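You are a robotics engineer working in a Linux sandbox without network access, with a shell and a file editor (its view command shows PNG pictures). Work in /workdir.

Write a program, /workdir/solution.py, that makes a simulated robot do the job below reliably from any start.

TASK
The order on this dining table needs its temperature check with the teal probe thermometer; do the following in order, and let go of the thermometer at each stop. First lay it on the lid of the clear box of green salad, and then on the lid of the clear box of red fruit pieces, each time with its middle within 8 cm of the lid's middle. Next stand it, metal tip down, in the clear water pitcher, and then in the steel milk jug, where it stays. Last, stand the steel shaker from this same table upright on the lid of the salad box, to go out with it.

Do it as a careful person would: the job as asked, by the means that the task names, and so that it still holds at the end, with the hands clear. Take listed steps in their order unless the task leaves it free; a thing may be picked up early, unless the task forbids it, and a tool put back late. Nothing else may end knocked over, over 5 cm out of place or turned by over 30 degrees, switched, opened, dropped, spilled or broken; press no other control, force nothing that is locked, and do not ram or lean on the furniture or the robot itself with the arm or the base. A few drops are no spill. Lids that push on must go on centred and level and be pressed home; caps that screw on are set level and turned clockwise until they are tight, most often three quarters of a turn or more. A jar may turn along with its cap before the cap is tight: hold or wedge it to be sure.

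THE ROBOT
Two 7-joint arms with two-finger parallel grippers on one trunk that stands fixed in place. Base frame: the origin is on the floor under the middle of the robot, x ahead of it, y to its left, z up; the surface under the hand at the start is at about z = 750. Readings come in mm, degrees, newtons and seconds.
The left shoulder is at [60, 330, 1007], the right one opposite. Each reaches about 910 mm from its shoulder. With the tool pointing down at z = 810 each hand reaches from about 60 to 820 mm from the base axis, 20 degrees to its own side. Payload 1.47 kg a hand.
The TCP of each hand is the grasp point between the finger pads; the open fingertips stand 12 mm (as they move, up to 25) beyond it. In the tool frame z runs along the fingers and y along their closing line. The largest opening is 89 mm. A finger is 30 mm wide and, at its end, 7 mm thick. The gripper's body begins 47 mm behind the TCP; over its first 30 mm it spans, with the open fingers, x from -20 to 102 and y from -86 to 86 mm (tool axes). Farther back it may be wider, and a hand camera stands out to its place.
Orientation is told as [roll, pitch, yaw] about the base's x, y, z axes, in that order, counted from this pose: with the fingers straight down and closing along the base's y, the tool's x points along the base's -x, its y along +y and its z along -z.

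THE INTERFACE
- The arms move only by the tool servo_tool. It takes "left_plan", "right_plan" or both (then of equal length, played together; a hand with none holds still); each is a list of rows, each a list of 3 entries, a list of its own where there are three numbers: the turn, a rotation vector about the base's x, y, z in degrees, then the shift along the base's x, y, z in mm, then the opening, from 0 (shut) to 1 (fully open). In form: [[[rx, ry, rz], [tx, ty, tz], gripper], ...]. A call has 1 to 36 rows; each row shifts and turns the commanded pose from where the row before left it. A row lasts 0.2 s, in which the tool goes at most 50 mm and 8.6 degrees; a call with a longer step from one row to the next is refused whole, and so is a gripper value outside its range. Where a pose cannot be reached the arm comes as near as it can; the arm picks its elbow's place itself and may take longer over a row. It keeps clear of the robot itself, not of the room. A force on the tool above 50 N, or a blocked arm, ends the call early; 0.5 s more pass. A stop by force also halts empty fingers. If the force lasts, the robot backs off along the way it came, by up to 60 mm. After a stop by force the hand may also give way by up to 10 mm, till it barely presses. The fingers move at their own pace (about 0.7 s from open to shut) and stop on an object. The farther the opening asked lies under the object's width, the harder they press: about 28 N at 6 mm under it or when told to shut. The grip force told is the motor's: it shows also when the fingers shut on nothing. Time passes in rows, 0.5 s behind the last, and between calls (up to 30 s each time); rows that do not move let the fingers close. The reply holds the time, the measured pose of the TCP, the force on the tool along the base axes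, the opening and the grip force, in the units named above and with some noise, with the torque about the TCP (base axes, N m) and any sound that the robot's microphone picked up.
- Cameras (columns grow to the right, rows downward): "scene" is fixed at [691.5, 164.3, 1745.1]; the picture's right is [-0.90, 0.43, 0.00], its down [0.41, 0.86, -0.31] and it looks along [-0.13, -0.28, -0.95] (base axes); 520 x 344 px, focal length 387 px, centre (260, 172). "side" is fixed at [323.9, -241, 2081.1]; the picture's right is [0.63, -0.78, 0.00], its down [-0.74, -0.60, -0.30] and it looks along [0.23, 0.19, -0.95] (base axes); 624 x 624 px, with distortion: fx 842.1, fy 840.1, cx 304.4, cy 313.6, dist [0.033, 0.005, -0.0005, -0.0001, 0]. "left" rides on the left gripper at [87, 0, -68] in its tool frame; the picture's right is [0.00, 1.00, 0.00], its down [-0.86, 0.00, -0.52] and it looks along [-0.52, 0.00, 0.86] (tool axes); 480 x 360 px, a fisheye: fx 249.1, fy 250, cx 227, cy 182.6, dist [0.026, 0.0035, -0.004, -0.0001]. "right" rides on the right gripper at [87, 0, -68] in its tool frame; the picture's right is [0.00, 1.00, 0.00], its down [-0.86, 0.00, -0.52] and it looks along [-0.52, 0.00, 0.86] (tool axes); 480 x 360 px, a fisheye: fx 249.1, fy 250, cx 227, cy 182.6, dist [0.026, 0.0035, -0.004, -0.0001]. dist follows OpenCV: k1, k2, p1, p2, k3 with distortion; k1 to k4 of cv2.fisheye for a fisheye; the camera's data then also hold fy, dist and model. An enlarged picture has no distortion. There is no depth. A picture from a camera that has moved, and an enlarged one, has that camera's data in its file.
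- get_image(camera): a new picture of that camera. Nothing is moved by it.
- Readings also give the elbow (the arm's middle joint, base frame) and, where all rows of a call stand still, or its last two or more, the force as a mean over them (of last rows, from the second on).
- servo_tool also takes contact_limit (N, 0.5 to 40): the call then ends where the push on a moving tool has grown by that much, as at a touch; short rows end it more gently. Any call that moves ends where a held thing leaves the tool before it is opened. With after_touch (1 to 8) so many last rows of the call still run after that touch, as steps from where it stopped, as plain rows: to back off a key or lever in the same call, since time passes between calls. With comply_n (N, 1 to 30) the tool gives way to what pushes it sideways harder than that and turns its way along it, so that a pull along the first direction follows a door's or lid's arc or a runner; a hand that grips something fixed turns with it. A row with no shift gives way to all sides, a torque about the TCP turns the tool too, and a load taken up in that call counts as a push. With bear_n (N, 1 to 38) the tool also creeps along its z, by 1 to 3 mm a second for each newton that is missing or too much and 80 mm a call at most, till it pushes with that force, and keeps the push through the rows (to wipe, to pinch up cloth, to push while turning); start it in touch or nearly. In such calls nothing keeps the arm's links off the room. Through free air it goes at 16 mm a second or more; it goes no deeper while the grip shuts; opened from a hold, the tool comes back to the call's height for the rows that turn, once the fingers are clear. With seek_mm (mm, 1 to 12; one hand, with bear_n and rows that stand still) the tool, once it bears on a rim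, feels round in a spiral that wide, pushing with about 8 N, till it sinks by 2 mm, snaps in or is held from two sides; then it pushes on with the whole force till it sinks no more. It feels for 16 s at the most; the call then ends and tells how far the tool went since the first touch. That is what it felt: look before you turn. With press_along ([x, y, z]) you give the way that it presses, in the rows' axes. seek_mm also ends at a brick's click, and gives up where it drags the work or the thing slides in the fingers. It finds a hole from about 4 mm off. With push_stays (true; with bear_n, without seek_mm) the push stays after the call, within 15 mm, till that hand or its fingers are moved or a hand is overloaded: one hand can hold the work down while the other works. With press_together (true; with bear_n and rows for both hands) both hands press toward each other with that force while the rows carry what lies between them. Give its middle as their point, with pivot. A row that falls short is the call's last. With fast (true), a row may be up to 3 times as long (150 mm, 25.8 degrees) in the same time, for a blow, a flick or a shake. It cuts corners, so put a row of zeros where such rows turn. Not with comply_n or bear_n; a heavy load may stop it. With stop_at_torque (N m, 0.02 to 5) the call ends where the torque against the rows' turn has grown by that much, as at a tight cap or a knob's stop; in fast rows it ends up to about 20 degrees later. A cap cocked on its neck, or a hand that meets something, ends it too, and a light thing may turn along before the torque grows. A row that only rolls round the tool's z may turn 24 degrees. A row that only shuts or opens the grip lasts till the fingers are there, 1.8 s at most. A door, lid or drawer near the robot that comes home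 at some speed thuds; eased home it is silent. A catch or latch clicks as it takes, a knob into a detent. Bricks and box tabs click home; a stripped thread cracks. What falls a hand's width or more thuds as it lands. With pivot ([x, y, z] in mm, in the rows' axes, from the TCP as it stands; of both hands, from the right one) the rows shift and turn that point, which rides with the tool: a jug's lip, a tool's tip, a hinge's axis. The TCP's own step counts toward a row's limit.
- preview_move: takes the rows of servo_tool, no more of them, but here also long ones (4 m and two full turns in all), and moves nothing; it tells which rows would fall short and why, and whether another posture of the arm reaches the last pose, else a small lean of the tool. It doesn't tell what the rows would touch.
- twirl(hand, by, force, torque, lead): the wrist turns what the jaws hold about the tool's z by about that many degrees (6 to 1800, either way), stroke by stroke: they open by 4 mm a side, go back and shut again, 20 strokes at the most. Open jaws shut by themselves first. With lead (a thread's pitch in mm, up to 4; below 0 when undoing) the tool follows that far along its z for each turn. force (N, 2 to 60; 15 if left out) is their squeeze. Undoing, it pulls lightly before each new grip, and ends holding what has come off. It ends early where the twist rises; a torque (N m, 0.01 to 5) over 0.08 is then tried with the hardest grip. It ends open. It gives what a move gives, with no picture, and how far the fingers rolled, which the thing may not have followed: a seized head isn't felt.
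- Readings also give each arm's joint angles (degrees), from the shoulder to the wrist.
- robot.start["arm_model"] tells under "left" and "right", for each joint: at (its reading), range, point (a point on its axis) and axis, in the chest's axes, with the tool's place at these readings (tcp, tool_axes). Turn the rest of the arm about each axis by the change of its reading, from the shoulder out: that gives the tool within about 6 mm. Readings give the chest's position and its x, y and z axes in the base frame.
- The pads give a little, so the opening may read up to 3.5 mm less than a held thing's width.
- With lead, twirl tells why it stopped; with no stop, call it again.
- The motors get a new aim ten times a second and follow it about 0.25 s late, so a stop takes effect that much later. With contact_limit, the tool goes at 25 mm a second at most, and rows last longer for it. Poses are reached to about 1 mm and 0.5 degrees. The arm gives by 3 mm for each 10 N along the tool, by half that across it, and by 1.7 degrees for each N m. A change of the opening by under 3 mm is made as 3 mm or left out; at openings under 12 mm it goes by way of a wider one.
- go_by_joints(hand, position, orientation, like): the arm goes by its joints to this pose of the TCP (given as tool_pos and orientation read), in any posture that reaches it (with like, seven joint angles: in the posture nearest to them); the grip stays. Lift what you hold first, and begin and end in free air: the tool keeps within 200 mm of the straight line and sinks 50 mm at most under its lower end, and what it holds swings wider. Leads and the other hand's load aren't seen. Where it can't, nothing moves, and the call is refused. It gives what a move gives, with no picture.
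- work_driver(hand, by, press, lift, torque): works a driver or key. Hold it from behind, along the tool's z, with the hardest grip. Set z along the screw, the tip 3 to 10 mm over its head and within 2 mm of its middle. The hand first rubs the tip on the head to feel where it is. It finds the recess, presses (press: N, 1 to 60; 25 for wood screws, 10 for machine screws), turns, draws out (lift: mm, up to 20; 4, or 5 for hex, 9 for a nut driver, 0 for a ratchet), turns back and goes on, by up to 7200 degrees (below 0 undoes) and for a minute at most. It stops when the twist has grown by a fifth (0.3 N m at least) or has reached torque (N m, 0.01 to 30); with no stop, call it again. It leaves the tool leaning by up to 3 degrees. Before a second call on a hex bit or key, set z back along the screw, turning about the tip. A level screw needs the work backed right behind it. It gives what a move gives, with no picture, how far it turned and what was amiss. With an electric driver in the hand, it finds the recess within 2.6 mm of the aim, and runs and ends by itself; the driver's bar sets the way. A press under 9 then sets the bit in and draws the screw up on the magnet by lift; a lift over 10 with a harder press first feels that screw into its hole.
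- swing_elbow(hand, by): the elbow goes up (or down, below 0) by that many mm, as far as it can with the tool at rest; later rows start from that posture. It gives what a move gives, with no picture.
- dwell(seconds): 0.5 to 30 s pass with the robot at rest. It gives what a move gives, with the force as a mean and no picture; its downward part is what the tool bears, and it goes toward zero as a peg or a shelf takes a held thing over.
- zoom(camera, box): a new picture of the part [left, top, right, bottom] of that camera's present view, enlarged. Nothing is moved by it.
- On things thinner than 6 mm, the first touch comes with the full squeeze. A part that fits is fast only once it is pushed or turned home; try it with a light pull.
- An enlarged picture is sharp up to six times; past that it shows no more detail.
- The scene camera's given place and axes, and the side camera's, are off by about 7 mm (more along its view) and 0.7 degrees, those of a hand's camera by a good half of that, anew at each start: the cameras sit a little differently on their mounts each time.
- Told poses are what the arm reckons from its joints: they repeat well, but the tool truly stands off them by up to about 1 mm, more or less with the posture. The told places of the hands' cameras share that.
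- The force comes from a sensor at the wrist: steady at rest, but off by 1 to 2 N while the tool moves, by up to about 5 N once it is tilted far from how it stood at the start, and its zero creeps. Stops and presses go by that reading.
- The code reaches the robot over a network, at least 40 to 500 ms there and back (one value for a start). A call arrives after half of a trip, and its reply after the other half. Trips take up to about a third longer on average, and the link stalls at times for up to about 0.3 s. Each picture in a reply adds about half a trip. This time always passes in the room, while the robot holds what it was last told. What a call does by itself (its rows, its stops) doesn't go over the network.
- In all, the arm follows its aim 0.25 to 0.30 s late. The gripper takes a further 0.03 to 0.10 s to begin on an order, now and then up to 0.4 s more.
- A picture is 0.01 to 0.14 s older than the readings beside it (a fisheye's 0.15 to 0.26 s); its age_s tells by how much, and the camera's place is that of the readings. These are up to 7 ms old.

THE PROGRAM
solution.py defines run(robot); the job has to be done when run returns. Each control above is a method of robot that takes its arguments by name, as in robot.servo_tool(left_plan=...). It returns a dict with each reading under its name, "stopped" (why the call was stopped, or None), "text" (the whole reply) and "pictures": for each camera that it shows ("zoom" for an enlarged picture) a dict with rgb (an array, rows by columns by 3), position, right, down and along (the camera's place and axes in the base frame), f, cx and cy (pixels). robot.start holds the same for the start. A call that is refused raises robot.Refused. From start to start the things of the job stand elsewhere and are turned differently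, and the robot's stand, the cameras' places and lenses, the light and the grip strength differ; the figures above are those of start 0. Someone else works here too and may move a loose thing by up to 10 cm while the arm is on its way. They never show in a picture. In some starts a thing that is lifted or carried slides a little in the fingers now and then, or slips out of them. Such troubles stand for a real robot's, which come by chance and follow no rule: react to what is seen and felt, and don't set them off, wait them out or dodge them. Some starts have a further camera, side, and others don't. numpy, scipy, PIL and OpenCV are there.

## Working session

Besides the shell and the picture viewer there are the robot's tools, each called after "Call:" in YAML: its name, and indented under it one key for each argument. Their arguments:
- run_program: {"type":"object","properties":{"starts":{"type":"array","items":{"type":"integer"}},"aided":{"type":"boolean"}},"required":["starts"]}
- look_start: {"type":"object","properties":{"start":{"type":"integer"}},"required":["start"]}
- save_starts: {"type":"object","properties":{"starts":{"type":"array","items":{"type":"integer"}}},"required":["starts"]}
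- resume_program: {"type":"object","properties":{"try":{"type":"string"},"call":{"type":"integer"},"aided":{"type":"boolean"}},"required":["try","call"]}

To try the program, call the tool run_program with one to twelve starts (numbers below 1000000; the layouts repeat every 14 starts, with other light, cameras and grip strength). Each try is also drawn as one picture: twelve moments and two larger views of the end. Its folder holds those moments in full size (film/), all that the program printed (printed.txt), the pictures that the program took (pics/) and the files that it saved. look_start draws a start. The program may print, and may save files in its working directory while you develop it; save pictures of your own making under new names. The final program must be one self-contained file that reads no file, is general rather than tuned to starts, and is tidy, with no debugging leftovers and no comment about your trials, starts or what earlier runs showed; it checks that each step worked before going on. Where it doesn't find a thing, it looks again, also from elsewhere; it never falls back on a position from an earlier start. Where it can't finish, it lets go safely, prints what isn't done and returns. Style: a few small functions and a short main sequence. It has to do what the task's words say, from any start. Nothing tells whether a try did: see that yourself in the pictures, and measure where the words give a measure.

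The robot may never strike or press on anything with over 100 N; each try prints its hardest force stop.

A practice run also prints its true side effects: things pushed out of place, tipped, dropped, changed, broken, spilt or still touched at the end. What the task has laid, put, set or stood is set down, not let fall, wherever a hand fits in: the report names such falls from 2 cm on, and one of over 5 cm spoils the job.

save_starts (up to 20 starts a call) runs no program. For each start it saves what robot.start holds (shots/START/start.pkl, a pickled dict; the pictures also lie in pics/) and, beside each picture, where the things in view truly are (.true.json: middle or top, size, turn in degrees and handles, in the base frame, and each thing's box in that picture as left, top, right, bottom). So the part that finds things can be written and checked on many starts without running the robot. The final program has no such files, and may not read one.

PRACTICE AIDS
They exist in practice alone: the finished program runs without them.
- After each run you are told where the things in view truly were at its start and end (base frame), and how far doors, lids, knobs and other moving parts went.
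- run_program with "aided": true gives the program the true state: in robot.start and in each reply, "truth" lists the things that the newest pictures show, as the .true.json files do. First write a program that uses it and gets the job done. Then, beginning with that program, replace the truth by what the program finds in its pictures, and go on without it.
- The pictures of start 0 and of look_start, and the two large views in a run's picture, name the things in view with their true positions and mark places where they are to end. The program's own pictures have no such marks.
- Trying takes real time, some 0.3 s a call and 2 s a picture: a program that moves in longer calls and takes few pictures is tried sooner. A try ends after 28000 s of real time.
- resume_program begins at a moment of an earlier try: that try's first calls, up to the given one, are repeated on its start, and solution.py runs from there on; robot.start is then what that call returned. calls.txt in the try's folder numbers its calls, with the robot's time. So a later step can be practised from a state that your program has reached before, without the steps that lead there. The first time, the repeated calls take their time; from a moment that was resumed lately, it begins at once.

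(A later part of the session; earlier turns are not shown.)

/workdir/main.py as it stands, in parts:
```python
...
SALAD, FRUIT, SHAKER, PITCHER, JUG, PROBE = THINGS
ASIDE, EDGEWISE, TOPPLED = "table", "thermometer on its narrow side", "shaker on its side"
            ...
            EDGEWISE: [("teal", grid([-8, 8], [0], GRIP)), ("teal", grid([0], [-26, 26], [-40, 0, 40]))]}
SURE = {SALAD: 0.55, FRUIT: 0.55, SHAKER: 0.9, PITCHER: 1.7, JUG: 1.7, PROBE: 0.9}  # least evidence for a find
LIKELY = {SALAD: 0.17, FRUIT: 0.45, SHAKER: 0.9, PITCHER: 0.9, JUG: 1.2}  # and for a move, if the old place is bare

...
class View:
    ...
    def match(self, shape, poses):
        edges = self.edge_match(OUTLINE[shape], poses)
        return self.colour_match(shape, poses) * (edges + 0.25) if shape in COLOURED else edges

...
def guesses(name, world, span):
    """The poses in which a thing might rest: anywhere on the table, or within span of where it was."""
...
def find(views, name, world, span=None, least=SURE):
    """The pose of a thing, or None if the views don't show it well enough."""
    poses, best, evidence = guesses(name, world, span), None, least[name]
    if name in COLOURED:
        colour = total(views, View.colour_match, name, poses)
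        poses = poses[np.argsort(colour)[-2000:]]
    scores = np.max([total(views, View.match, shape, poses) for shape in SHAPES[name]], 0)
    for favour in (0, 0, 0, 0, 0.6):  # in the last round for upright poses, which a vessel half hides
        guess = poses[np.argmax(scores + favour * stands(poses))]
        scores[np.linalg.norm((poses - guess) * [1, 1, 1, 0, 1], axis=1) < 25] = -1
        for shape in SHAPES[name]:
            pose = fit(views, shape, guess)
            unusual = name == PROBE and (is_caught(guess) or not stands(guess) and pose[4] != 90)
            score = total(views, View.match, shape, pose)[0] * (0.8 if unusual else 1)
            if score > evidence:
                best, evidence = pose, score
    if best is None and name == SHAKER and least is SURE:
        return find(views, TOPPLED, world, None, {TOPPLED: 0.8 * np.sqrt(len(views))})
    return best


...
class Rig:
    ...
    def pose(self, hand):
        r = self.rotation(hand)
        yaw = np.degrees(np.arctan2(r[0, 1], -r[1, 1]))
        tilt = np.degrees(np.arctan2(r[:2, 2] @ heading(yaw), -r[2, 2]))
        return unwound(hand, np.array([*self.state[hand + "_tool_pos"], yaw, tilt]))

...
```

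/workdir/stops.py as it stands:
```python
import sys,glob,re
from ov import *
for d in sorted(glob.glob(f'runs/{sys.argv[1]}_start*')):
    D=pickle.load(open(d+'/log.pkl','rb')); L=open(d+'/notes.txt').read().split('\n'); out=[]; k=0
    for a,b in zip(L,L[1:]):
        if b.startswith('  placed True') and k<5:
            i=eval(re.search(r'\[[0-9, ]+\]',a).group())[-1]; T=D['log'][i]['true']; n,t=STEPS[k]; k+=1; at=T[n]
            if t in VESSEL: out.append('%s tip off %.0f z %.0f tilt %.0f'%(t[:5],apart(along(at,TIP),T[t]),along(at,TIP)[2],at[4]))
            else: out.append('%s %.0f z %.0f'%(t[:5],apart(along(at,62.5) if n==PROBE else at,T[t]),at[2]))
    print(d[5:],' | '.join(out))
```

```bash
cd /workdir && grep -n -v "^    find" runs/038_start140/notes.txt | cut -c1-220 | head -60; grep -n "find shaker" runs/038_start140/notes.txt | head -30 | cut -c1-200; python stops.py 038 | tail -70
```

```text
7:thermometer -> salad box: ('right', [475.0, -127.6, 781.3, 76.2, 40.0], [29.0, -0.0, 52.1, 0.0, -130.0]) t=55 (25.4s)
9:    still True [10] (0.0s)
10:  pick True width 31.9 (95.6s)
11:  carry [884.7, 6.2, 820.0, 360.0, -90.0] width 31.9 (15.6s)
12:    true slide [0.4, -0.2, 0.6, 0.1, -0.8]
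13:  lower True off [0.2, 0.8, 0.0, -0.1, 0.2] (20.7s)
15:  placed True (0.0s)
16:thermometer -> fruit box: ('left', [827.7, 6.8, 840.8, -0.3, 45.0], [25.5, 0.0, 54.9, 0.0, -135.0]) t=126 (50.1s)
18:    still True [20] (0.1s)
19:    move left short by [-0.7, 0.2, -0.1, -0.0, -0.0] stopped in row 3 (left hand): the held thing left the tool; the commanded pose is now the measured one 0.0 t 151.6
20:  pick False width 53.9 (97.4s)
22:thermometer -> fruit box: ('left', [837.9, 4.2, 840.8, 1.4, 45.0], [19.9, -0.0, 49.3, 0.0, -135.0]) t=174 (27.1s)
24:    still True [27] (0.0s)
25:  pick True width 31.9 (88.8s)
26:  carry [602.3, -12.5, 820.0, 280.0, -90.0] width 31.9 (13.6s)
27:    true slide [-0.6, -0.5, 2.4, 0.5, -0.0]
28:  lower True off [-0.2, 0.4, 1.6, 0.0, 0.1] (19.5s)
30:  placed True (0.0s)
31:thermometer -> water pitcher: ('right', [611.0, -58.9, 841.5, 100.1, 35.0], [24.1, -0.0, 43.1, 0.0, 55.0]) t=243 (57.5s)
33:    still True [37] (0.0s)
34:  pick True width 31.9 (60.7s)
35:    move right short by [-55.9, -146.0, 193.0, -109.2, -50.1] stopped in row 7 (right hand): the held thing left the tool; the commanded pose is now the measured one 0.0 t 268.8
36:  carry None width 0.0 (8.6s)
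38:thermometer -> water pitcher: ('right', [577.3, -143.8, 779.5, -9.5, -10.0], [-35.5, -0.0, 26.1, 0.0, -80.0]) t=296 (35.0s)
40:    still True [44] (0.0s)
41:  pick True width 31.9 (65.0s)
42:  carry [622.2, -272.1, 917.3, 400.0, -25.6] width 31.9 (16.0s)
43:    true slide [-1.9, -0.7, 0.9, 1.6, 0.7]
44:  lower True off [-0.2, 0.2, 2.2, 0.2, -0.2] (35.5s)
46:  placed True (0.0s)
47:thermometer -> milk jug: ('right', [629.4, -266.7, 953.1, 40.1, 51.0], [-37.4, 0.0, 18.6, 0.0, -80.0]) t=346 (14.5s)
49:    still True [54] (0.0s)
50:  pick True width 31.9 (58.4s)
51:  carry [844.0, -147.4, 920.3, 380.0, -23.3] width 31.9 (11.6s)
52:    true slide [-0.8, -1.0, 0.6, 1.5, 1.3]
53:  lower True off [-0.1, -0.8, 2.5, -0.1, 0.3] (35.7s)
55:  placed True (0.0s)
56:shaker -> salad box: ('left', [489.4, 229.4, 860.3, 45.0, 50.0], [0.0, -0.0, 2.0, 0.0, -50.0]) t=418 (41.6s)
58:    still True [64] (0.0s)
59:    move left short by [0.5, 0.5, 0.6, 0.1, 0.1] stopped in row 3 (left hand): the held thing left the tool; the commanded pose is now the measured one 29.6 t 435.7
60:  pick False width 88.7 (58.2s)
74:shaker -> salad box: ('right', [584.0, -386.0, 860.0, 75.0, 60.0], [-0.0, -0.0, 2.0, 0.0, -60.0]) t=540 (14.4s)
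76:  pick False width 88.7 (19.3s)
90:shaker -> salad box: ('right', [583.4, -386.0, 860.0, 90.0, 60.0], [0.0, -0.0, 2.0, 0.0, -60.0]) t=654 (15.6s)
92:  pick False width 88.7 (20.7s)
106:shaker -> salad box: ('right', [584.2, -385.7, 860.0, 105.0, 60.0], [-0.0, 0.0, 2.0, 0.0, -60.0]) t=766 (15.7s)
108:  pick False width 88.7 (18.9s)
134:shaker -> salad box: None t=936 (0.3s)
135:shaker -> table: ('right', [583.8, -384.7, 861.0, 75.0, 10.0], [0.0, 0.0, 2.0, 0.0, -10.0]) t=966 (14.0s)
137:  pick False width 88.7 (14.6s)
151:shaker -> salad box: None t=1046 (0.3s)
152:shaker -> table: ('right', [582.7, -384.1, 861.0, 75.0, 0.0], [0.0, 0.0, 2.0, 0.0, 0.0]) t=1075 (12.6s)
154:  pick False width 88.7 (13.5s)
168:shaker -> salad box: None t=1154 (0.3s)
169:shaker -> table: ('right', [584.2, -384.1, 861.0, 105.0, 10.0], [0.0, -0.0, 2.0, 0.0, -10.0]) t=1182 (10.7s)
171:  pick False width 88.7 (12.4s)
185:shaker -> salad box: None t=1260 (0.3s)
186:shaker -> table: ('right', [584.3, -384.9, 861.0, 90.0, 10.0], [0.0, -0.0, 2.0, 0.0, -10.0]) t=1290 (18.4s)
188:  pick False width 88.7 (16.9s)
214:shaker -> salad box: None t=1454 (0.3s)
3:    find shaker [0, 2, 4, 1, 3, 5] [490.5, 230.4, 859.0, 0.0, 0.0] ev [1.41, 1.76, 1.27, 0.74, 1.16, 0.0] err [0.5, 0.4, 0.0, 0.0, 0.0] (2.2s)
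57:    find shaker [61, 62, 63] [489.6, 230.6, 859.0, 0.0, 0.0] ev [0.81, 0.15, 1.48] err [-0.4, 0.6, 0.0, 0.0, 0.0] (0.4s)
61:    find shaker [65, 66, 67] None (2.2s)
64:    find shaker [68, 70, 72, 69, 71, 73] None (4.3s)
70:    find shaker [74, 76, 78, 80, 75, 77, 79, 81] [584.4, -384.4, 859.0, 0.0, 0.0] ev [0.05, 0.0, 0.09, 0.09, 0.01, 0.18, 0.08, 0.47] err [95.4, -843.4, 326.0, 0.0, -93.0] BAD (1.3s)
75:    find shaker [83, 84, 85] None (2.0s)
77:    find shaker [86, 87, 88] None (2.1s)
80:    find shaker [89, 91, 93, 90, 92, 94] None (4.1s)
86:    find shaker [95, 97, 99, 101, 96, 98, 100, 102] [583.4, -384.2, 859.0, 0.0, 0.0] ev [0.05, 0.0, 0.1, 0.07, 0.01, 0.18, 0.1, 0.47] err [94.4, -843.2, 326.0, 0.0, -93.0] BAD (1.4s)
91:    find shaker [104, 105, 106] None (2.0s)
93:    find shaker [107, 108, 109] None (2.2s)
96:    find shaker [110, 112, 114, 111, 113, 115] None (4.2s)
102:    find shaker [116, 118, 120, 122, 117, 119, 121, 123] [583.7, -384.0, 859.0, 0.0, 0.0] ev [0.05, 0.0, 0.09, 0.1, 0.01, 0.19, 0.08, 0.47] err [94.7, -843.0, 326.0, 0.0, -93.0] BAD (1.3s)
107:    find shaker [125, 126, 127] None (2.0s)
109:    find shaker [128, 129, 130] None (2.1s)
112:    find shaker [131, 133, 135, 132, 134, 136] None (4.2s)
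118:    find shaker [137, 139, 141, 143, 138, 140, 142, 144] [583.3, -384.6, 859.0, 0.0, 0.0] ev [0.06, 0.0, 0.09, 0.09, 0.02, 0.19, 0.08, 0.46] err [94.3, -843.6, 326.0, 0.0, -93.0] BAD (1.4s)
124:    find shaker [146, 148, 150, 147, 149, 151] None (4.2s)
130:    find shaker [152, 154, 156, 158, 153, 155, 157, 159] [583.9, -384.3, 859.0, 0.0, 0.0] ev [0.05, 0.0, 0.09, 0.09, 0.01, 0.18, 0.09, 0.49] err [94.9, -843.3, 326.0, 0.0, -93.0] BAD (1.4s)
136:    find shaker [161, 162, 163] None (2.0s)
138:    find shaker [164, 165, 166] None (2.1s)
141:    find shaker [167, 169, 171, 168, 170, 172] None (4.3s)
147:    find shaker [173, 175, 177, 179, 174, 176, 178, 180] [582.7, -384.1, 859.0, 0.0, 0.0] ev [0.06, 0.0, 0.1, 0.08, 0.01, 0.19, 0.1, 0.46] err [93.7, -843.1, 326.0, 0.0, -93.0] BAD (1.3s)
153:    find shaker [182, 183, 184] None (2.0s)
155:    find shaker [185, 186, 187] None (2.0s)
158:    find shaker [188, 190, 192, 189, 191, 193] None (4.5s)
164:    find shaker [194, 196, 198, 200, 195, 197, 199, 201] [584.1, -383.7, 859.0, 0.0, 0.0] ev [0.06, 0.0, 0.1, 0.08, 0.01, 0.19, 0.09, 0.47] err [95.1, -842.7, 326.0, 0.0, -93.0] BAD (1.2s)
170:    find shaker [203, 204, 205] None (1.9s)
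172:    find shaker [206, 207, 208] None (2.0s)
175:    find shaker [209, 211, 213, 210, 212, 214] None (3.9s)
038_start128 salad 43 z 820 | fruit 43 z 820 | water tip off 46 z 755 tilt 29 | milk  tip off 45 z 755 tilt 27 | salad 1 z 919
038_start135 salad 42 z 820 | fruit 44 z 820 | water tip off 46 z 755 tilt 30 | milk  tip off 47 z 755 tilt 28 | salad 2 z 919
038_start136 salad 44 z 820 | fruit 45 z 820 | water tip off 45 z 755 tilt 29 | milk  tip off 45 z 755 tilt 27 | salad 5 z 919
038_start137 salad 40 z 820 | fruit 43 z 820 | water tip off 45 z 755 tilt 29 | milk  tip off 45 z 755 tilt 27 | salad 3 z 919
038_start138 salad 40 z 820 | fruit 43 z 820 | water tip off 45 z 755 tilt 29 | milk  tip off 46 z 755 tilt 28 | salad 3 z 919
038_start139 salad 37 z 820 | fruit 42 z 820 | water tip off 45 z 755 tilt 30 | milk  tip off 46 z 755 tilt 28 | salad 5 z 919
038_start140 salad 45 z 820 | fruit 43 z 820 | water tip off 45 z 755 tilt 30 | milk  tip off 49 z 756 tilt 29
038_start141 salad 41 z 820 | fruit 39 z 820 | water tip off 46 z 756 tilt 30 | milk  tip off 46 z 755 tilt 28 | salad 4 z 919
038_start142 salad 44 z 820 | fruit 45 z 820 | water tip off 47 z 755 tilt 30 | milk  tip off 45 z 755 tilt 27 | salad 3 z 919
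038_start143 salad 45 z 820 | fruit 44 z 820 | water tip off 46 z 755 tilt 30 | milk  tip off 47 z 755 tilt 28 | salad 6 z 919
038_start144 salad 40 z 820 | fruit 42 z 820 | water tip off 45 z 755 tilt 29 | milk  tip off 45 z 755 tilt 27 | salad 3 z 919
038_start145 salad 43 z 820 | fruit 41 z 820 | water tip off 45 z 755 tilt 29 | milk  tip off 46 z 755 tilt 28 | salad 3 z 919
```

View /workdir/runs/038_start140/film.png

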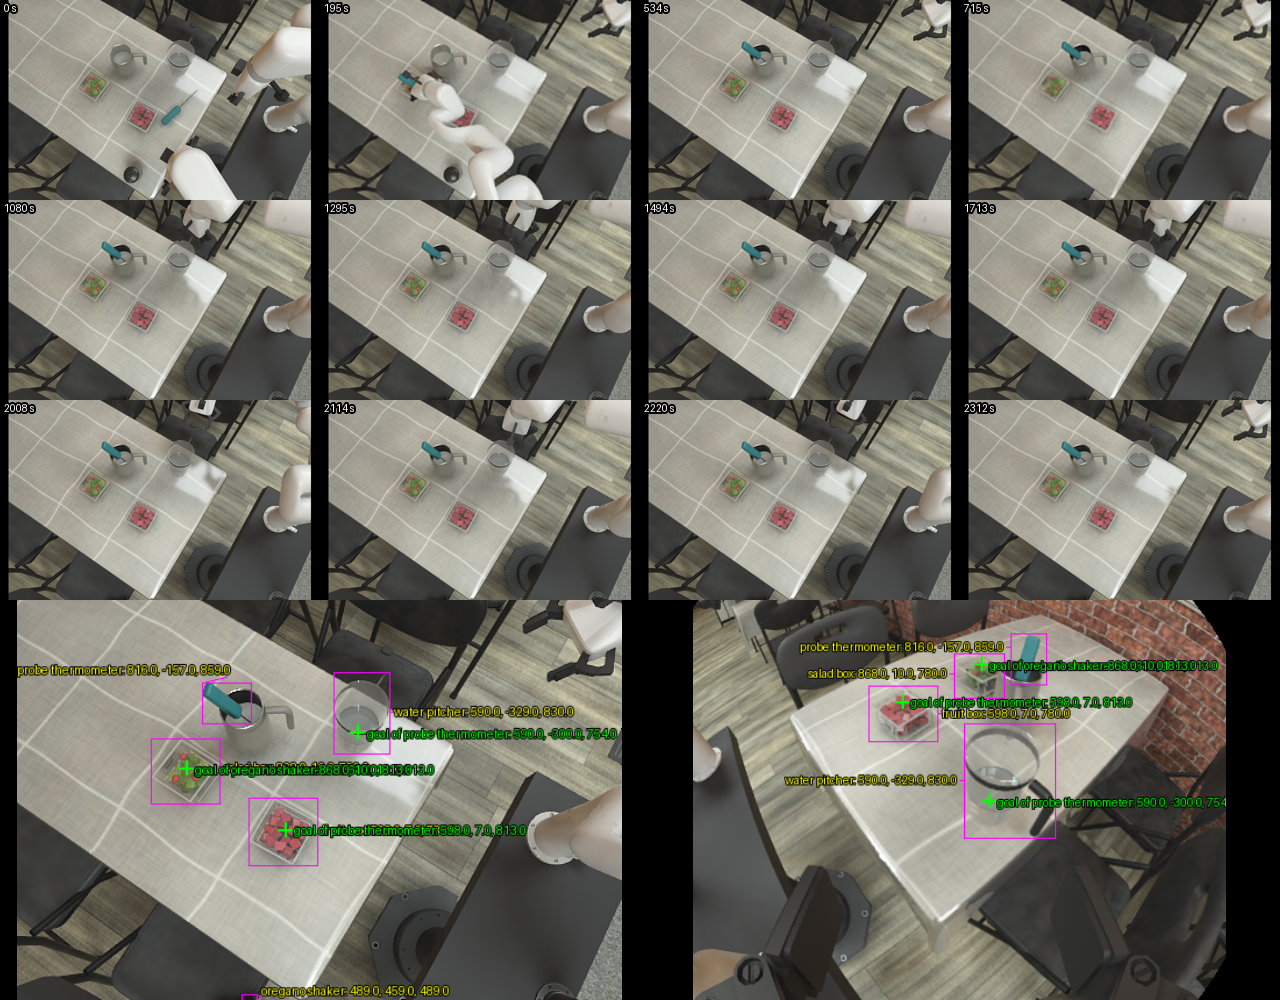

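```bash
cd /workdir && ls runs/038_start140/pics | sed -n 120,140p; cat sheet.py; grep -n "" runs/038_start140/calls.txt | sed -n 170,200p | cut -c1-200; cat dbg.py; cat odd.sh; cat drop.py
```

```text
173_left.png
174_right.json
174_right.png
175_scene.json
175_scene.png
180_left.json
180_left.png
181_right.json
181_right.png
182_scene.json
182_scene.png
192_left.json
192_left.png
193_right.json
193_right.png
194_scene.json
194_scene.png
196_left.json
196_left.png
201_left.json
201_left.png
import sys,glob,cv2,numpy as np
d,cam=sys.argv[1],sys.argv[2]
fs=sorted(glob.glob(f'runs/{d}/pics/*_{cam}.png'))
if len(sys.argv)>3: fs=[f for f in fs if int(sys.argv[3])<=int(f.split('/')[-1][:3])<=int(sys.argv[4])]
W=int(sys.argv[5]) if len(sys.argv)>5 else 320; H=W*2//3; n=1920//W
ims=[]
for f in fs:
    im=cv2.resize(cv2.imread(f),(W,H),interpolation=cv2.INTER_AREA); cv2.putText(im,f.split('/')[-1][:-4],(3,14),0,0.5,(0,255,255),1); ims.append(im)
while len(ims)%n: ims.append(ims[0]*0)
cv2.imwrite('/tmp/sheet_%s.png'%d[-3:],np.vstack([np.hstack(ims[i:i+n]) for i in range(0,len(ims),n)])); print(len(fs))
170:170 431.7 s get_image
171:171 433.9 s servo_tool
172:172 435.7 s servo_tool
173:173 437.3 s servo_tool
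174:174 441.6 s servo_tool
175:175 441.9 s get_image
176:176 442.3 s get_image
177:177 442.7 s get_image
178:178 447.3 s servo_tool
179:179 449.5 s servo_tool
180:180 451.7 s servo_tool
181:181 453.8 s go_by_joints
182:182 457.3 s go_by_joints
183:183 457.5 s get_image
184:184 457.9 s get_image
185:185 459.9 s go_by_joints
186:186 461.8 s go_by_joints
187:187 462.1 s get_image
188:188 462.4 s get_image
189:189 465.5 s go_by_joints
190:190 468.9 s go_by_joints
191:191 469.2 s get_image
192:192 469.6 s get_image
193:193 491.3 s go_by_joints
194:194 493.6 s go_by_joints
195:195 493.9 s get_image
196:196 494.2 s get_image
197:197 496.5 s go_by_joints
198:198 499.1 s go_by_joints
199:199 499.4 s get_image
200:200 499.8 s get_image


# ---- debug tail
import pickle as _pk, time as _tm
_N = open("notes.txt", "w"); _LOG = []; _TRUE = {}; _RIG = []
def _note(*a): print(*a, file=_N, flush=True)
def _r(v): return None if v is None else np.round(np.asarray(v, float), 1).tolist()
_AGE = {}
def _truth(ts):
    for t in ts or []:
        if "centre" not in t: continue
        n = {"probe thermometer": PROBE, "oregano shaker": SHAKER}.get(t["name"], t["name"]); c = np.array(t["centre"], float)
        _AGE[n] = len(_LOG)
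        if n == PROBE:
            d = unit(c - t["handles"][0]); _TRUE[n] = np.array([*(c - 62.5 * d), np.degrees(np.arctan2(d[1], d[0])), np.degrees(np.arccos(-d[2]))])
        elif n == SHAKER: _TRUE[n] = np.array([c[0], c[1], c[2] + 44, 0, t.get("tilt", 0)])
        elif n in VESSEL:
            d = unit(np.array(t["handles"][0][:2]) - c[:2]); _TRUE[n] = np.array([*(c[:2] - 29 * d), c[2] + VESSEL[n][2] / 2, np.degrees(np.arctan2(d[1], d[0])), 0])
        elif n in (SALAD, FRUIT): _TRUE[n] = np.array([c[0], c[1], LID, t["yaw"], 0])
def _picture(self, camera):
    q = self.robot.get_image(camera=camera); _truth(q.get("truth")); p = q["pictures"][camera]; p["id"] = len(_LOG)
    _LOG.append(dict(cam=camera, pic=p, truth=q.get("truth"), true=dict(_TRUE), poses={h: self.pose(h) for h in SIDE}, clock=self.state["clock"])); _RIG[:] = [self]
    return p
Rig.picture = _picture
_CALLS = []
def _wrap(name, show):
    f = globals()[name]
    def g(*a):
        t = _tm.time(); pre = show(a, None, True); out = f(*a); s = show(a, out, False)
        if s: _note(s, "(%.1fs)" % (_tm.time() - t))
        return out
    globals()[name] = g
def _sfind(a, out, pre):
    if pre or len(a) > 4: return
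    views, name = a[:2]; _CALLS.append(dict(f="find", ids=[v.picture.get("id") for v in views], name=name, world=dict(a[2]), span=a[3:] and a[3], out=out))
    s = "    find %s %s %s" % (name, [v.picture.get("id") for v in views], _r(out))
    if out is not None:
        s += " ev %s" % np.round([max(float(v.match(k, out[None])[0]) for k in SHAPES[name]) for v in views], 2).tolist()
        if name in _TRUE and _AGE[name] >= views[0].picture["id"]:
            d = out - _TRUE[name]; d[3] = 0 if name == SHAKER else (d[3] + 45) % 90 - 45 if name in (SALAD, FRUIT) else wrap(d[3]); s += " err %s%s" % (_r(d), " BAD" * int(np.abs(d).max() > 8))
    return s
_wrap("find", _sfind)
_wrap("go_to_grasp", lambda a, o, pre: None if pre else "%s -> %s: %s t=%.0f" % (a[2], a[3], o and (o[0], _r(o[1]), _r(o[2])), a[0].state["clock"]))
_wrap("pick_up", lambda a, o, pre: None if pre else "  pick %s width %s" % (o, a[0].state[a[3] + "_width"]))
def _sstill(a, o, pre):
    if pre: return
    _CALLS.append(dict(f="still", ids=[a[0].picture.get("id")], name=a[1], at=a[2], out=o))
    return "    still %s [%s]" % (o, a[0].picture.get("id"))
_wrap("is_still_at", _sstill)
_wrap("carry", lambda a, o, pre: None if pre else "  carry %s width %s" % (_r(o), a[0].state[a[2] + "_width"]))
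def _slower(a, o, pre):
    rig, hand, name, hold, goal = a
    if pre:
        _CALLS.append(dict(f="hover", ids=list(range(len(_LOG) - 3, len(_LOG))), name=name, hand=hand, hold=hold, pose=rig.pose(hand), goal=goal))
        if name in _TRUE and name == PROBE and _AGE[name] >= len(_LOG) - 3 and np.abs(_LOG[-1]["poses"][hand] - rig.pose(hand)).max() < 3:
            h = rig.pose(hand); T = _TRUE[name] if abs(wrap(_TRUE[name][3] - h[3])) < 90 else flipped(_TRUE[name]); d = relative(h, T) - hold; d[3] = wrap(d[3]); _note("    true slide", _r(d))
        return
    return "  lower %s off %s" % (o, _r(rig.pose(hand) - unwound(hand, holding(goal, hold))))
_wrap("lower", _slower)
_wrap("seen_hold", lambda a, o, pre: None if pre or np.abs(o - a[4]).max() <= 5 else "    SLID %s" % _r(o - a[4]))
_W = {}
def _smoves(a, o, pre):
    if pre: _W.clear(); _W.update(a[1]); return
    return "\n".join("    MOVED %s %s -> %s true %s" % (n, _r(_W[n]), _r(a[1][n]), _r(_TRUE.get(n))) for n in _W if a[1][n] is not _W[n])
_wrap("note_moves", _smoves)
_wrap("is_placed", lambda a, o, pre: None if pre else "  placed %s" % o)
_mv = Rig.move
def _move(self, hand, *way, **k):
    ok = _mv(self, hand, *way, **k)
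    if not ok and k.get("step") != 1.5: _note("    move", hand, "short by", _r(unwound(hand, way[-1]) - self.pose(hand)), str(self.state["stopped"])[:110], self.state[hand + "_width"], "t", self.state["clock"])
    return ok
Rig.move = _move
_re = Rig.reaches
def _reaches(self, hand, *way):
    ok = _re(self, hand, *way)
    if not ok: _note("    no reach", hand, _r(way[-1]))
    return ok
Rig.reaches = _reaches
def _attempt(self, control, **k):
    try: self.state = control(**k)
    except self.robot.Refused as x:
        _note("    refused", k, str(x)[:160]); return False
    return True
Rig.attempt = _attempt
_run = run
def run(robot):
    try: _run(robot)
    finally: _pk.dump(dict(log=_LOG, calls=_CALLS, shifts=_RIG[0].shifts), open("log.pkl", "wb"))
#!/bin/bash
for d in runs/$1_start*; do echo == $d; grep -E "DROP|BAD|SLID|MOVED|short|False|None t|refused|no reach|carry None|find (therm|shaker).*None|-> table" $d/notes.txt | cut -c1-175; grep "true slide" $d/notes.txt | tr -d '[],' | awk '{for(i=3;i<=7;i++) if($i>6||$i<-6){print; break}}'; cat $d/printed.txt | cut -c1-200; done


# ---- practice only: provoked drops
_DR = dict(n=0, rng=None, name=None, shaker=0)
_mv2 = Rig.move
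_carry = carry
def carry(rig, world, hand, name, hold, goals):
    _DR["name"] = name
    try: return _carry(rig, world, hand, name, hold, goals)
    finally: _DR["name"] = None
def _move2(self, hand, *way, **k):
    name = _DR["name"]
    if _DR["rng"] is None: _DR["rng"] = np.random.default_rng(int(self.robot.start["pictures"]["scene"]["rgb"].sum()) % 100000 + 1)
    rng = _DR["rng"]
    if name and (name == PROBE and _DR["n"] < 4 and rng.random() < 0.55):
        _DR["n"] += 1; _DR["shaker"] += name == SHAKER
        rows = self.rows(hand, way, 25); rows = rows[:min(36, rng.integers(2, len(rows) + 1))]
        self.state = self.robot.servo_tool(**{hand + "_plan": rows})
        _note("    DROP", name, _r(self.pose(hand)))
        self.jaws(hand, 88.9); self.robot.dwell(seconds=1); self.jaws(hand, 0)
        return False
    return _mv2(self, hand, *way, **k)
Rig.move = _move2
```

```bash
cd /workdir && ls runs/038_start140/pics | grep png | sed -n 60,75p; python sheet.py 038_start140 '*' 192 206 480
```

```text
173_left.png
174_right.png
175_scene.png
180_left.png
181_right.png
182_scene.png
192_left.png
193_right.png
194_scene.png
196_left.png
201_left.png
202_right.png
203_scene.png
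209_left.png
210_right.png
213_left.png
7
```

View /tmp/sheet_140.png

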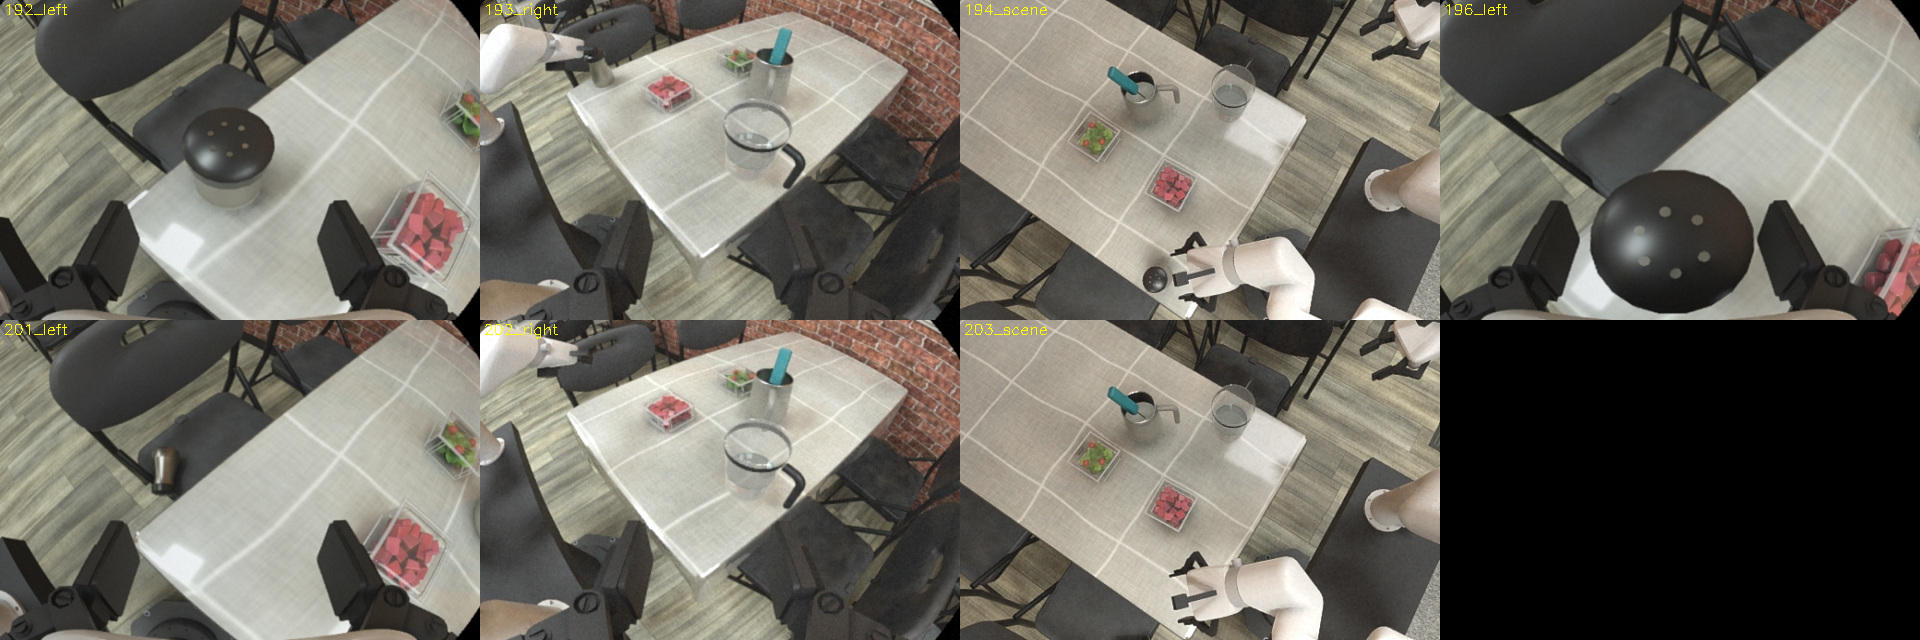

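```bash
cd /workdir && cat > solution.py <<'EOF'
def run(robot):
    def show(q):
        print(q.get("clock"), q.get("left_width"), [(t["centre"], t.get("tilt")) for t in q.get("truth") or [] if "shaker" in t["name"] and "centre" in t])
    show(robot.start)
    for i in range(8):
        show(robot.get_image(camera="left" if i % 2 == 0 else "right"))
EOF
ls runs | tail -3
```

```text
038_start143
038_start144
038_start145
```

Call:
resume_program:
  try: "038_start140"
  call: 172
  aided: true

```text
start 140: the program ran to its end; ended at 443 s after 8 calls; force stops 0; side effects: shaker is still touched; picture: runs/039_start140/film.png
truly, at the start (base frame, mm): probe thermometer middle [474.0, -134.0, 760.0], turned 77.0 degrees; salad box middle [868.0, 10.0, 780.0], turned 90.0 degrees; fruit box middle [598.0, 7.0, 780.0], turned -86.0 degrees; oregano shaker middle [490.0, 230.0, 815.0], turned 0.0 degrees; water pitcher middle [590.0, -329.0, 830.0], turned 0.0 degrees
truly, at the end (base frame, mm): probe thermometer middle [863.0, 22.0, 820.0], turned -39.0 degrees; salad box middle [868.0, 10.0, 780.0], turned 90.0 degrees; fruit box middle [598.0, 7.0, 780.0], turned -86.0 degrees; oregano shaker middle [489.0, 232.0, 859.0], turned 0.0 degrees; water pitcher middle [590.0, -329.0, 830.0], turned 0.0 degrees
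439.5 62.9 [([489.0, 231.0, 859.0], 0)]
None None [([489.0, 232.0, 859.0], 0)]
None None [([489.0, 232.0, 859.0], 0)]
None None [([489.0, 232.0, 859.0], 0)]
None None [([489.0, 232.0, 859.0], 0)]
None None [([489.0, 232.0, 859.0], 0)]
None None [([489.0, 232.0, 859.0], 0)]
None None [([489.0, 232.0, 859.0], 0)]
None None [([489.0, 232.0, 859.0], 0)]
```

```bash
cd /workdir && cp main.py solution.py && cat > ev15.py <<'EOF'
import glob,re,collections,numpy as np
R=collections.defaultdict(list)
for f in sorted(glob.glob('runs/0[2-3]*_start*/notes.txt')):
    for l in open(f):
        m=re.match(r'\s+find (shaker|thermometer) \[(.*?)\] \[(.*?)\] ev \[(.*?)\](.*)',l)
        if not m: continue
        ev=[float(x) for x in m[4].split(',')]; pose=[float(x) for x in m[3].split(',')]
        if m[1]=='shaker' and pose[4]>60: continue
        e=re.search(r'err \[(.*?)\]',m[5]); far=e and np.abs([float(x) for x in e[1].split(',')][:2]).max()>40
        R[m[1],len(ev),'far' if far else 'ok' if e else '?'].append((round(sum(ev),2),max(ev),f.split('/')[1]))
for k in sorted(R):
    v=sorted(R[k]); print(k,len(v),v[:4],'...',v[-2:])
EOF
python ev15.py
```

```text
('shaker', 3, 'far') 5 [(0.92, 0.86, '024_start74'), (0.94, 0.54, '027_start78'), (0.95, 0.54, '027_start78'), (0.99, 0.92, '022_start74')] ... [(0.99, 0.92, '022_start74'), (1.03, 0.68, '021_start74')]
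('shaker', 3, 'ok') 195 [(1.03, 0.8, '035_start130'), (1.1, 0.8, '025_start74'), (1.11, 0.8, '025_start74'), (1.15, 0.69, '025_start74')] ... [(4.79, 1.89, '038_start128'), (4.83, 2.04, '038_start135')]
('shaker', 6, 'far') 11 [(0.9, 0.49, '026_start74'), (0.92, 0.47, '021_start74'), (0.92, 0.5, '025_start74'), (0.93, 0.46, '021_start74')] ... [(1.17, 0.7, '024_start74'), (1.27, 0.76, '024_start74')]
('shaker', 6, 'ok') 74 [(1.05, 0.55, '025_start74'), (1.09, 0.51, '025_start74'), (1.09, 0.55, '025_start74'), (1.09, 0.55, '025_start74')] ... [(6.65, 1.55, '038_start144'), (6.74, 1.65, '035_start126')]
('shaker', 8, 'far') 18 [(0.94, 0.45, '038_start140'), (0.95, 0.48, '038_start140'), (0.96, 0.46, '038_start140'), (0.97, 0.46, '038_start140')] ... [(1.0, 0.49, '038_start140'), (1.01, 0.49, '038_start140')]
('thermometer', 3, 'ok') 505 [(1.02, 0.93, '035_start127'), (1.08, 0.48, '021_start69'), (1.08, 0.54, '035_start134'), (1.15, 0.95, '035_start126')] ... [(4.62, 1.65, '038_start143'), (4.65, 1.64, '038_start140')]
('thermometer', 6, 'ok') 122 [(1.27, 0.6, '027_start83'), (2.34, 1.11, '024_start74'), (2.35, 1.16, '024_start74'), (2.36, 1.12, '024_start74')] ... [(7.37, 1.64, '035_start126'), (8.13, 1.73, '028_start95')]
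('thermometer', 8, 'ok') 18 [(3.06, 1.33, '038_start140'), (3.1, 1.34, '038_start140'), (3.11, 1.36, '038_start140'), (3.12, 1.31, '038_start140')] ... [(3.21, 1.35, '038_start140'), (3.21, 1.36, '038_start140')]
```

```bash
cd /workdir && sed -i "s#runs/0\[2-3\]\*_start\*#runs/0*_start*#" ev15.py && python - <<'EOF'
import glob,re
v=[]
for f in sorted(glob.glob('runs/0*_start*/notes.txt')):
    for l in open(f):
        m=re.match(r'\s+find shaker \[0, 2, 4, 1, 3, 5\] \[(.*?)\] ev \[(.*?)\]',l)
        if m: v.append((round(sum(float(x) for x in m[2].split(',')),2),f.split('/')[1]))
print(len(v),sorted(v)[:8])
s=open('main.py').read()
s=s.replace('''SURE = {SALAD: 0.55, FRUIT: 0.55, SHAKER: 0.9, PITCHER: 1.7, JUG: 1.7, PROBE: 0.9}  # least evidence for a find
LIKELY = {SALAD: 0.17, FRUIT: 0.45, SHAKER: 0.9, PITCHER''','''SURE = {SALAD: 0.55, FRUIT: 0.55, SHAKER: 0.52, TOPPLED: 0.8, PITCHER: 1.7, JUG: 1.7, PROBE: 0.9}  # least evidence for a find
LIKELY = {SALAD: 0.17, FRUIT: 0.45, SHAKER: 0.52, PITCHER''')
s=s.replace('''    poses, best, evidence = guesses(name, world, span), None, least[name]
''','''    poses, best, evidence = guesses(name, world, span), None, least[name]
    if name in (SHAKER, TOPPLED):  # many things are dark, and their chance matches add up over the views
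        evidence *= np.sqrt(len(views))
''')
s=s.replace('''        return find(views, TOPPLED, world, None, {TOPPLED: 0.8 * np.sqrt(len(views))})''','''        return find(views, TOPPLED, world)''')
open('main.py','w').write(s)
EOF
diff main_v30.py main.py; cp main.py main_v31.py; cp main.py solution.py; python -c "import solution"; python -m pyflakes solution.py 2>&1 | head; grep -n -i -E "truth|open\(|pickle|start[0-9 ]" solution.py
```

```text
127 [(0.9, '026_start74'), (0.92, '025_start74'), (0.93, '024_start74'), (1.04, '023_start46'), (1.57, '019_start106'), (2.42, '010_start30'), (2.5, '014_start58'), (2.5, '038_start128')]
168,169c168,169
< SURE = {SALAD: 0.55, FRUIT: 0.55, SHAKER: 0.9, PITCHER: 1.7, JUG: 1.7, PROBE: 0.9}  # least evidence for a find
< LIKELY = {SALAD: 0.17, FRUIT: 0.45, SHAKER: 0.9, PITCHER: 0.9, JUG: 1.2}  # and for a move, if the old place is bare
---
> SURE = {SALAD: 0.55, FRUIT: 0.55, SHAKER: 0.52, TOPPLED: 0.8, PITCHER: 1.7, JUG: 1.7, PROBE: 0.9}  # least evidence for a find
> LIKELY = {SALAD: 0.17, FRUIT: 0.45, SHAKER: 0.52, PITCHER: 0.9, JUG: 1.2}  # and for a move, if the old place is bare
343a344,345
>     if name in (SHAKER, TOPPLED):  # many things are dark, and their chance matches add up over the views
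>         evidence *= np.sqrt(len(views))
358c360
<         return find(views, TOPPLED, world, None, {TOPPLED: 0.8 * np.sqrt(len(views))})
---
>         return find(views, TOPPLED, world)
python3.13: No module named pyflakes
255:    start = shifts[np.argmax(rate(shifts))]
256:    return start + climb(lambda d: rate(start + d), [step, step, 2 * step])
548:    """The lowest way from start to hover that keeps hand and load clear, else the least tight one, or None."""
798:    same, slid = (start + climb(lambda d: score(start + d) - 0.006 * (d * d).sum(1), [2, 1, 2, 1, 2])
799:                  for start in (hold, holds[np.argmax(score(holds))]))
```

Call:
run_program:
  starts: [146,147,148,149,150,151,152,153,154,155,156,157]

```text
start 146: the program ran to its end; ended at 349 s after 169 calls; force stops 0; side effects: none; picture: runs/040_start146/film.png
truly, at the start (base frame, mm): probe thermometer middle [410.0, -175.0, 760.0], turned 92.0 degrees; salad box middle [687.0, 56.0, 780.0], turned 117.0 degrees; fruit box middle [375.0, 42.0, 780.0], turned -139.0 degrees; water pitcher top [540.0, -300.0, 754.0], turned -100.0 degrees; oregano shaker middle [440.0, 230.0, 815.0], turned 0.0 degrees; water pitcher middle [540.0, -329.0, 830.0], turned 0.0 degrees; milk jug middle [730.0, -216.0, 825.0], turned -6.0 degrees
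truly, at the end (base frame, mm): probe thermometer middle [725.0, -185.0, 859.0], turned 171.0 degrees; salad box middle [687.0, 56.0, 780.0], turned 117.0 degrees; fruit box middle [375.0, 42.0, 780.0], turned -139.0 degrees; water pitcher top [540.0, -300.0, 754.0], turned -100.0 degrees; oregano shaker middle [685.0, 61.0, 875.0], turned -32.0 degrees; water pitcher middle [540.0, -329.0, 830.0], turned 0.0 degrees

start 147: the program ran to its end; ended at 330 s after 155 calls; force stops 0; side effects: none; picture: runs/040_start147/film.png
truly, at the start (base frame, mm): probe thermometer middle [460.0, -42.0, 760.0], turned -85.0 degrees; salad box middle [661.0, 113.0, 780.0], turned 103.0 degrees; fruit box middle [350.0, 112.0, 780.0], turned -102.0 degrees; oregano shaker middle [390.0, 280.0, 815.0], turned 0.0 degrees; water pitcher middle [490.0, -279.0, 830.0], turned 0.0 degrees; milk jug middle [598.0, -83.0, 825.0], turned 11.0 degrees
truly, at the end (base frame, mm): probe thermometer middle [584.0, -53.0, 859.0], turned 147.0 degrees; salad box middle [661.0, 113.0, 780.0], turned 103.0 degrees; fruit box middle [350.0, 112.0, 780.0], turned -102.0 degrees; oregano shaker middle [666.0, 113.0, 875.0], turned -20.0 degrees; water pitcher middle [490.0, -279.0, 830.0], turned 0.0 degrees

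start 148: the program ran to its end; ended at 414 s after 172 calls; force stops 0; side effects: none; picture: runs/040_start148/film.png
truly, at the start (base frame, mm): probe thermometer middle [492.0, -8.0, 760.0], turned 5.0 degrees; salad box middle [587.0, 184.0, 780.0], turned 138.0 degrees; fruit box middle [402.0, 164.0, 780.0], turned 118.0 degrees; water pitcher top [490.0, -200.0, 754.0], turned -100.0 degrees; oregano shaker middle [390.0, 330.0, 815.0], turned 0.0 degrees; water pitcher middle [490.0, -229.0, 830.0], turned 0.0 degrees
truly, at the end (base frame, mm): probe thermometer middle [699.0, -21.0, 859.0], turned 150.0 degrees; salad box middle [587.0, 184.0, 780.0], turned 138.0 degrees; fruit box middle [402.0, 164.0, 780.0], turned 118.0 degrees; oregano shaker middle [592.0, 182.0, 875.0], turned -22.0 degrees; water pitcher middle [490.0, -229.0, 830.0], turned 0.0 degrees

start 149: the program ran to its end; ended at 333 s after 158 calls; force stops 0; side effects: none; picture: runs/040_start149/film.png
truly, at the start (base frame, mm): probe thermometer middle [410.0, -54.0, 760.0], turned 15.0 degrees; salad box middle [631.0, 166.0, 780.0], turned 131.0 degrees; fruit box middle [365.0, 172.0, 780.0], turned 62.0 degrees; water pitcher top [540.0, -200.0, 754.0], turned -100.0 degrees; oregano shaker middle [440.0, 330.0, 815.0], turned 0.0 degrees; water pitcher middle [540.0, -229.0, 830.0], turned 0.0 degrees; milk jug middle [693.0, -65.0, 825.0], turned -11.0 degrees
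truly, at the end (base frame, mm): probe thermometer middle [690.0, -33.0, 859.0], turned 149.0 degrees; salad box middle [631.0, 166.0, 780.0], turned 131.0 degrees; fruit box middle [365.0, 172.0, 780.0], turned 62.0 degrees; oregano shaker middle [633.0, 168.0, 875.0], turned -20.0 degrees; water pitcher middle [538.0, -229.0, 830.0], turned -1.0 degrees

start 150: the program ran to its end; ended at 320 s after 154 calls; force stops 0; side effects: none; picture: runs/040_start150/film.png
truly, at the start (base frame, mm): probe thermometer middle [404.0, -125.0, 760.0], turned 103.0 degrees; salad box middle [563.0, 66.0, 780.0], turned -89.0 degrees; fruit box middle [374.0, 91.0, 780.0], turned 66.0 degrees; water pitcher top [540.0, -300.0, 754.0], turned -100.0 degrees; oregano shaker middle [440.0, 230.0, 815.0], turned 0.0 degrees; water pitcher middle [540.0, -329.0, 830.0], turned 0.0 degrees
truly, at the end (base frame, mm): probe thermometer middle [734.0, -145.0, 859.0], turned -177.0 degrees; salad box middle [563.0, 66.0, 780.0], turned -89.0 degrees; fruit box middle [374.0, 91.0, 780.0], turned 66.0 degrees; water pitcher top [540.0, -300.0, 754.0], turned -100.0 degrees; oregano shaker middle [563.0, 65.0, 875.0], turned -20.0 degrees; water pitcher middle [540.0, -329.0, 830.0], turned 0.0 degrees

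start 151: the program ran to its end; ended at 339 s after 169 calls; force stops 0; side effects: none; picture: runs/040_start151/film.png
truly, at the start (base frame, mm): probe thermometer middle [481.0, -76.0, 760.0], turned -180.0 degrees; salad box middle [726.0, 67.0, 780.0], turned -10.0 degrees; fruit box middle [393.0, 81.0, 780.0], turned 125.0 degrees; water pitcher top [540.0, -300.0, 754.0], turned -100.0 degrees; oregano shaker middle [440.0, 230.0, 815.0], turned 0.0 degrees; water pitcher middle [540.0, -329.0, 830.0], turned 0.0 degrees
truly, at the end (base frame, mm): probe thermometer middle [823.0, -91.0, 859.0], turned -175.0 degrees; salad box middle [726.0, 67.0, 780.0], turned -10.0 degrees; fruit box middle [393.0, 81.0, 780.0], turned 125.0 degrees; water pitcher top [540.0, -300.0, 754.0], turned -100.0 degrees; oregano shaker middle [726.0, 69.0, 875.0], turned -21.0 degrees; water pitcher middle [540.0, -329.0, 830.0], turned 0.0 degrees

start 152: the program ran to its end; ended at 346 s after 154 calls; force stops 0; side effects: none; picture: runs/040_start152/film.png
truly, at the start (base frame, mm): probe thermometer middle [460.0, -138.0, 760.0], turned -76.0 degrees; salad box middle [639.0, 139.0, 780.0], turned 73.0 degrees; fruit box middle [413.0, 53.0, 780.0], turned -173.0 degrees; oregano shaker middle [490.0, 280.0, 815.0], turned 0.0 degrees; water pitcher middle [590.0, -279.0, 830.0], turned 0.0 degrees
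truly, at the end (base frame, mm): probe thermometer middle [708.0, -95.0, 859.0], turned 152.0 degrees; salad box middle [639.0, 139.0, 780.0], turned 73.0 degrees; fruit box middle [413.0, 53.0, 780.0], turned -173.0 degrees; water pitcher top [590.0, -250.0, 754.0], turned -100.0 degrees; oregano shaker middle [640.0, 137.0, 875.0], turned -16.0 degrees; water pitcher middle [590.0, -279.0, 830.0], turned 0.0 degrees

start 153: the program ran to its end; ended at 332 s after 159 calls; force stops 0; side effects: none; picture: runs/040_start153/film.png
truly, at the start (base frame, mm): probe thermometer middle [312.0, -4.0, 760.0], turned -85.0 degrees; salad box middle [603.0, 82.0, 780.0], turned 132.0 degrees; fruit box middle [446.0, 31.0, 780.0], turned -108.0 degrees; water pitcher top [490.0, -300.0, 754.0], turned -100.0 degrees; oregano shaker middle [390.0, 230.0, 815.0], turned 0.0 degrees; water pitcher middle [490.0, -329.0, 830.0], turned 0.0 degrees
truly, at the end (base frame, mm): probe thermometer middle [749.0, -73.0, 859.0], turned -169.0 degrees; salad box middle [603.0, 82.0, 780.0], turned 132.0 degrees; fruit box middle [446.0, 31.0, 780.0], turned -108.0 degrees; water pitcher top [490.0, -299.0, 754.0], turned -99.0 degrees; oregano shaker middle [603.0, 78.0, 875.0], turned -21.0 degrees; water pitcher middle [490.0, -328.0, 830.0], turned 1.0 degrees

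start 154: the program ran to its end; ended at 354 s after 155 calls; force stops 0; side effects: none; picture: runs/040_start154/film.png
truly, at the start (base frame, mm): probe thermometer middle [474.0, -134.0, 760.0], turned 77.0 degrees; salad box middle [868.0, 10.0, 780.0], turned 90.0 degrees; fruit box middle [598.0, 7.0, 780.0], turned -86.0 degrees; oregano shaker middle [490.0, 230.0, 815.0], turned 0.0 degrees; water pitcher middle [590.0, -329.0, 830.0], turned 0.0 degrees
truly, at the end (base frame, mm): probe thermometer middle [800.0, -157.0, 859.0], turned 179.0 degrees; salad box middle [868.0, 10.0, 780.0], turned 90.0 degrees; fruit box middle [598.0, 7.0, 780.0], turned -86.0 degrees; water pitcher top [590.0, -300.0, 754.0], turned -100.0 degrees; oregano shaker middle [868.0, 5.0, 875.0], turned -65.0 degrees; water pitcher middle [590.0, -329.0, 830.0], turned 0.0 degrees

start 155: the program ran to its end; ended at 374 s after 150 calls; force stops 0; side effects: none; picture: runs/040_start155/film.png
truly, at the start (base frame, mm): probe thermometer middle [428.0, -186.0, 760.0], turned -176.0 degrees; salad box middle [810.0, 47.0, 780.0], turned -125.0 degrees; fruit box middle [384.0, 50.0, 780.0], turned 0.0 degrees; oregano shaker middle [440.0, 230.0, 815.0], turned 0.0 degrees; water pitcher middle [540.0, -329.0, 830.0], turned 0.0 degrees; milk jug middle [652.0, 49.0, 825.0], turned 4.0 degrees
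truly, at the end (base frame, mm): probe thermometer middle [642.0, 74.0, 859.0], turned -140.0 degrees; salad box middle [810.0, 47.0, 780.0], turned -125.0 degrees; fruit box middle [384.0, 50.0, 780.0], turned 0.0 degrees; water pitcher top [540.0, -300.0, 754.0], turned -100.0 degrees; oregano shaker middle [811.0, 46.0, 875.0], turned -83.0 degrees; water pitcher middle [540.0, -329.0, 830.0], turned 0.0 degrees

start 156: the program ran to its end; ended at 384 s after 158 calls; force stops 0; side effects: none; picture: runs/040_start156/film.png
truly, at the start (base frame, mm): probe thermometer middle [408.0, -43.0, 760.0], turned -6.0 degrees; salad box middle [572.0, 67.0, 780.0], turned 68.0 degrees; fruit box middle [380.0, 123.0, 780.0], turned -56.0 degrees; water pitcher top [540.0, -200.0, 754.0], turned -100.0 degrees; oregano shaker middle [440.0, 330.0, 815.0], turned 0.0 degrees; water pitcher middle [540.0, -229.0, 830.0], turned 0.0 degrees; milk jug middle [778.0, 134.0, 825.0], turned 60.0 degrees
truly, at the end (base frame, mm): probe thermometer middle [744.0, 147.0, 859.0], turned 179.0 degrees; salad box middle [572.0, 67.0, 780.0], turned 68.0 degrees; fruit box middle [380.0, 123.0, 780.0], turned -56.0 degrees; oregano shaker middle [573.0, 66.0, 875.0], turned -21.0 degrees; water pitcher middle [540.0, -229.0, 830.0], turned 0.0 degrees

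start 157: the program ran to its end; ended at 345 s after 151 calls; force stops 0; side effects: none; picture: runs/040_start157/film.png
truly, at the start (base frame, mm): probe thermometer middle [315.0, -222.0, 760.0], turned 95.0 degrees; salad box middle [748.0, 107.0, 780.0], turned 48.0 degrees; fruit box middle [417.0, 84.0, 780.0], turned 115.0 degrees; water pitcher top [490.0, -250.0, 754.0], turned -100.0 degrees; oregano shaker middle [390.0, 280.0, 815.0], turned 0.0 degrees; water pitcher middle [490.0, -279.0, 830.0], turned 0.0 degrees; milk jug middle [657.0, -163.0, 825.0], turned -1.0 degrees
truly, at the end (base frame, mm): probe thermometer middle [653.0, -127.0, 859.0], turned 143.0 degrees; salad box middle [748.0, 107.0, 780.0], turned 48.0 degrees; fruit box middle [417.0, 84.0, 780.0], turned 115.0 degrees; water pitcher top [490.0, -250.0, 754.0], turned -100.0 degrees; oregano shaker middle [749.0, 108.0, 875.0], turned -110.0 degrees; water pitcher middle [490.0, -278.0, 830.0], turned 0.0 degrees
```

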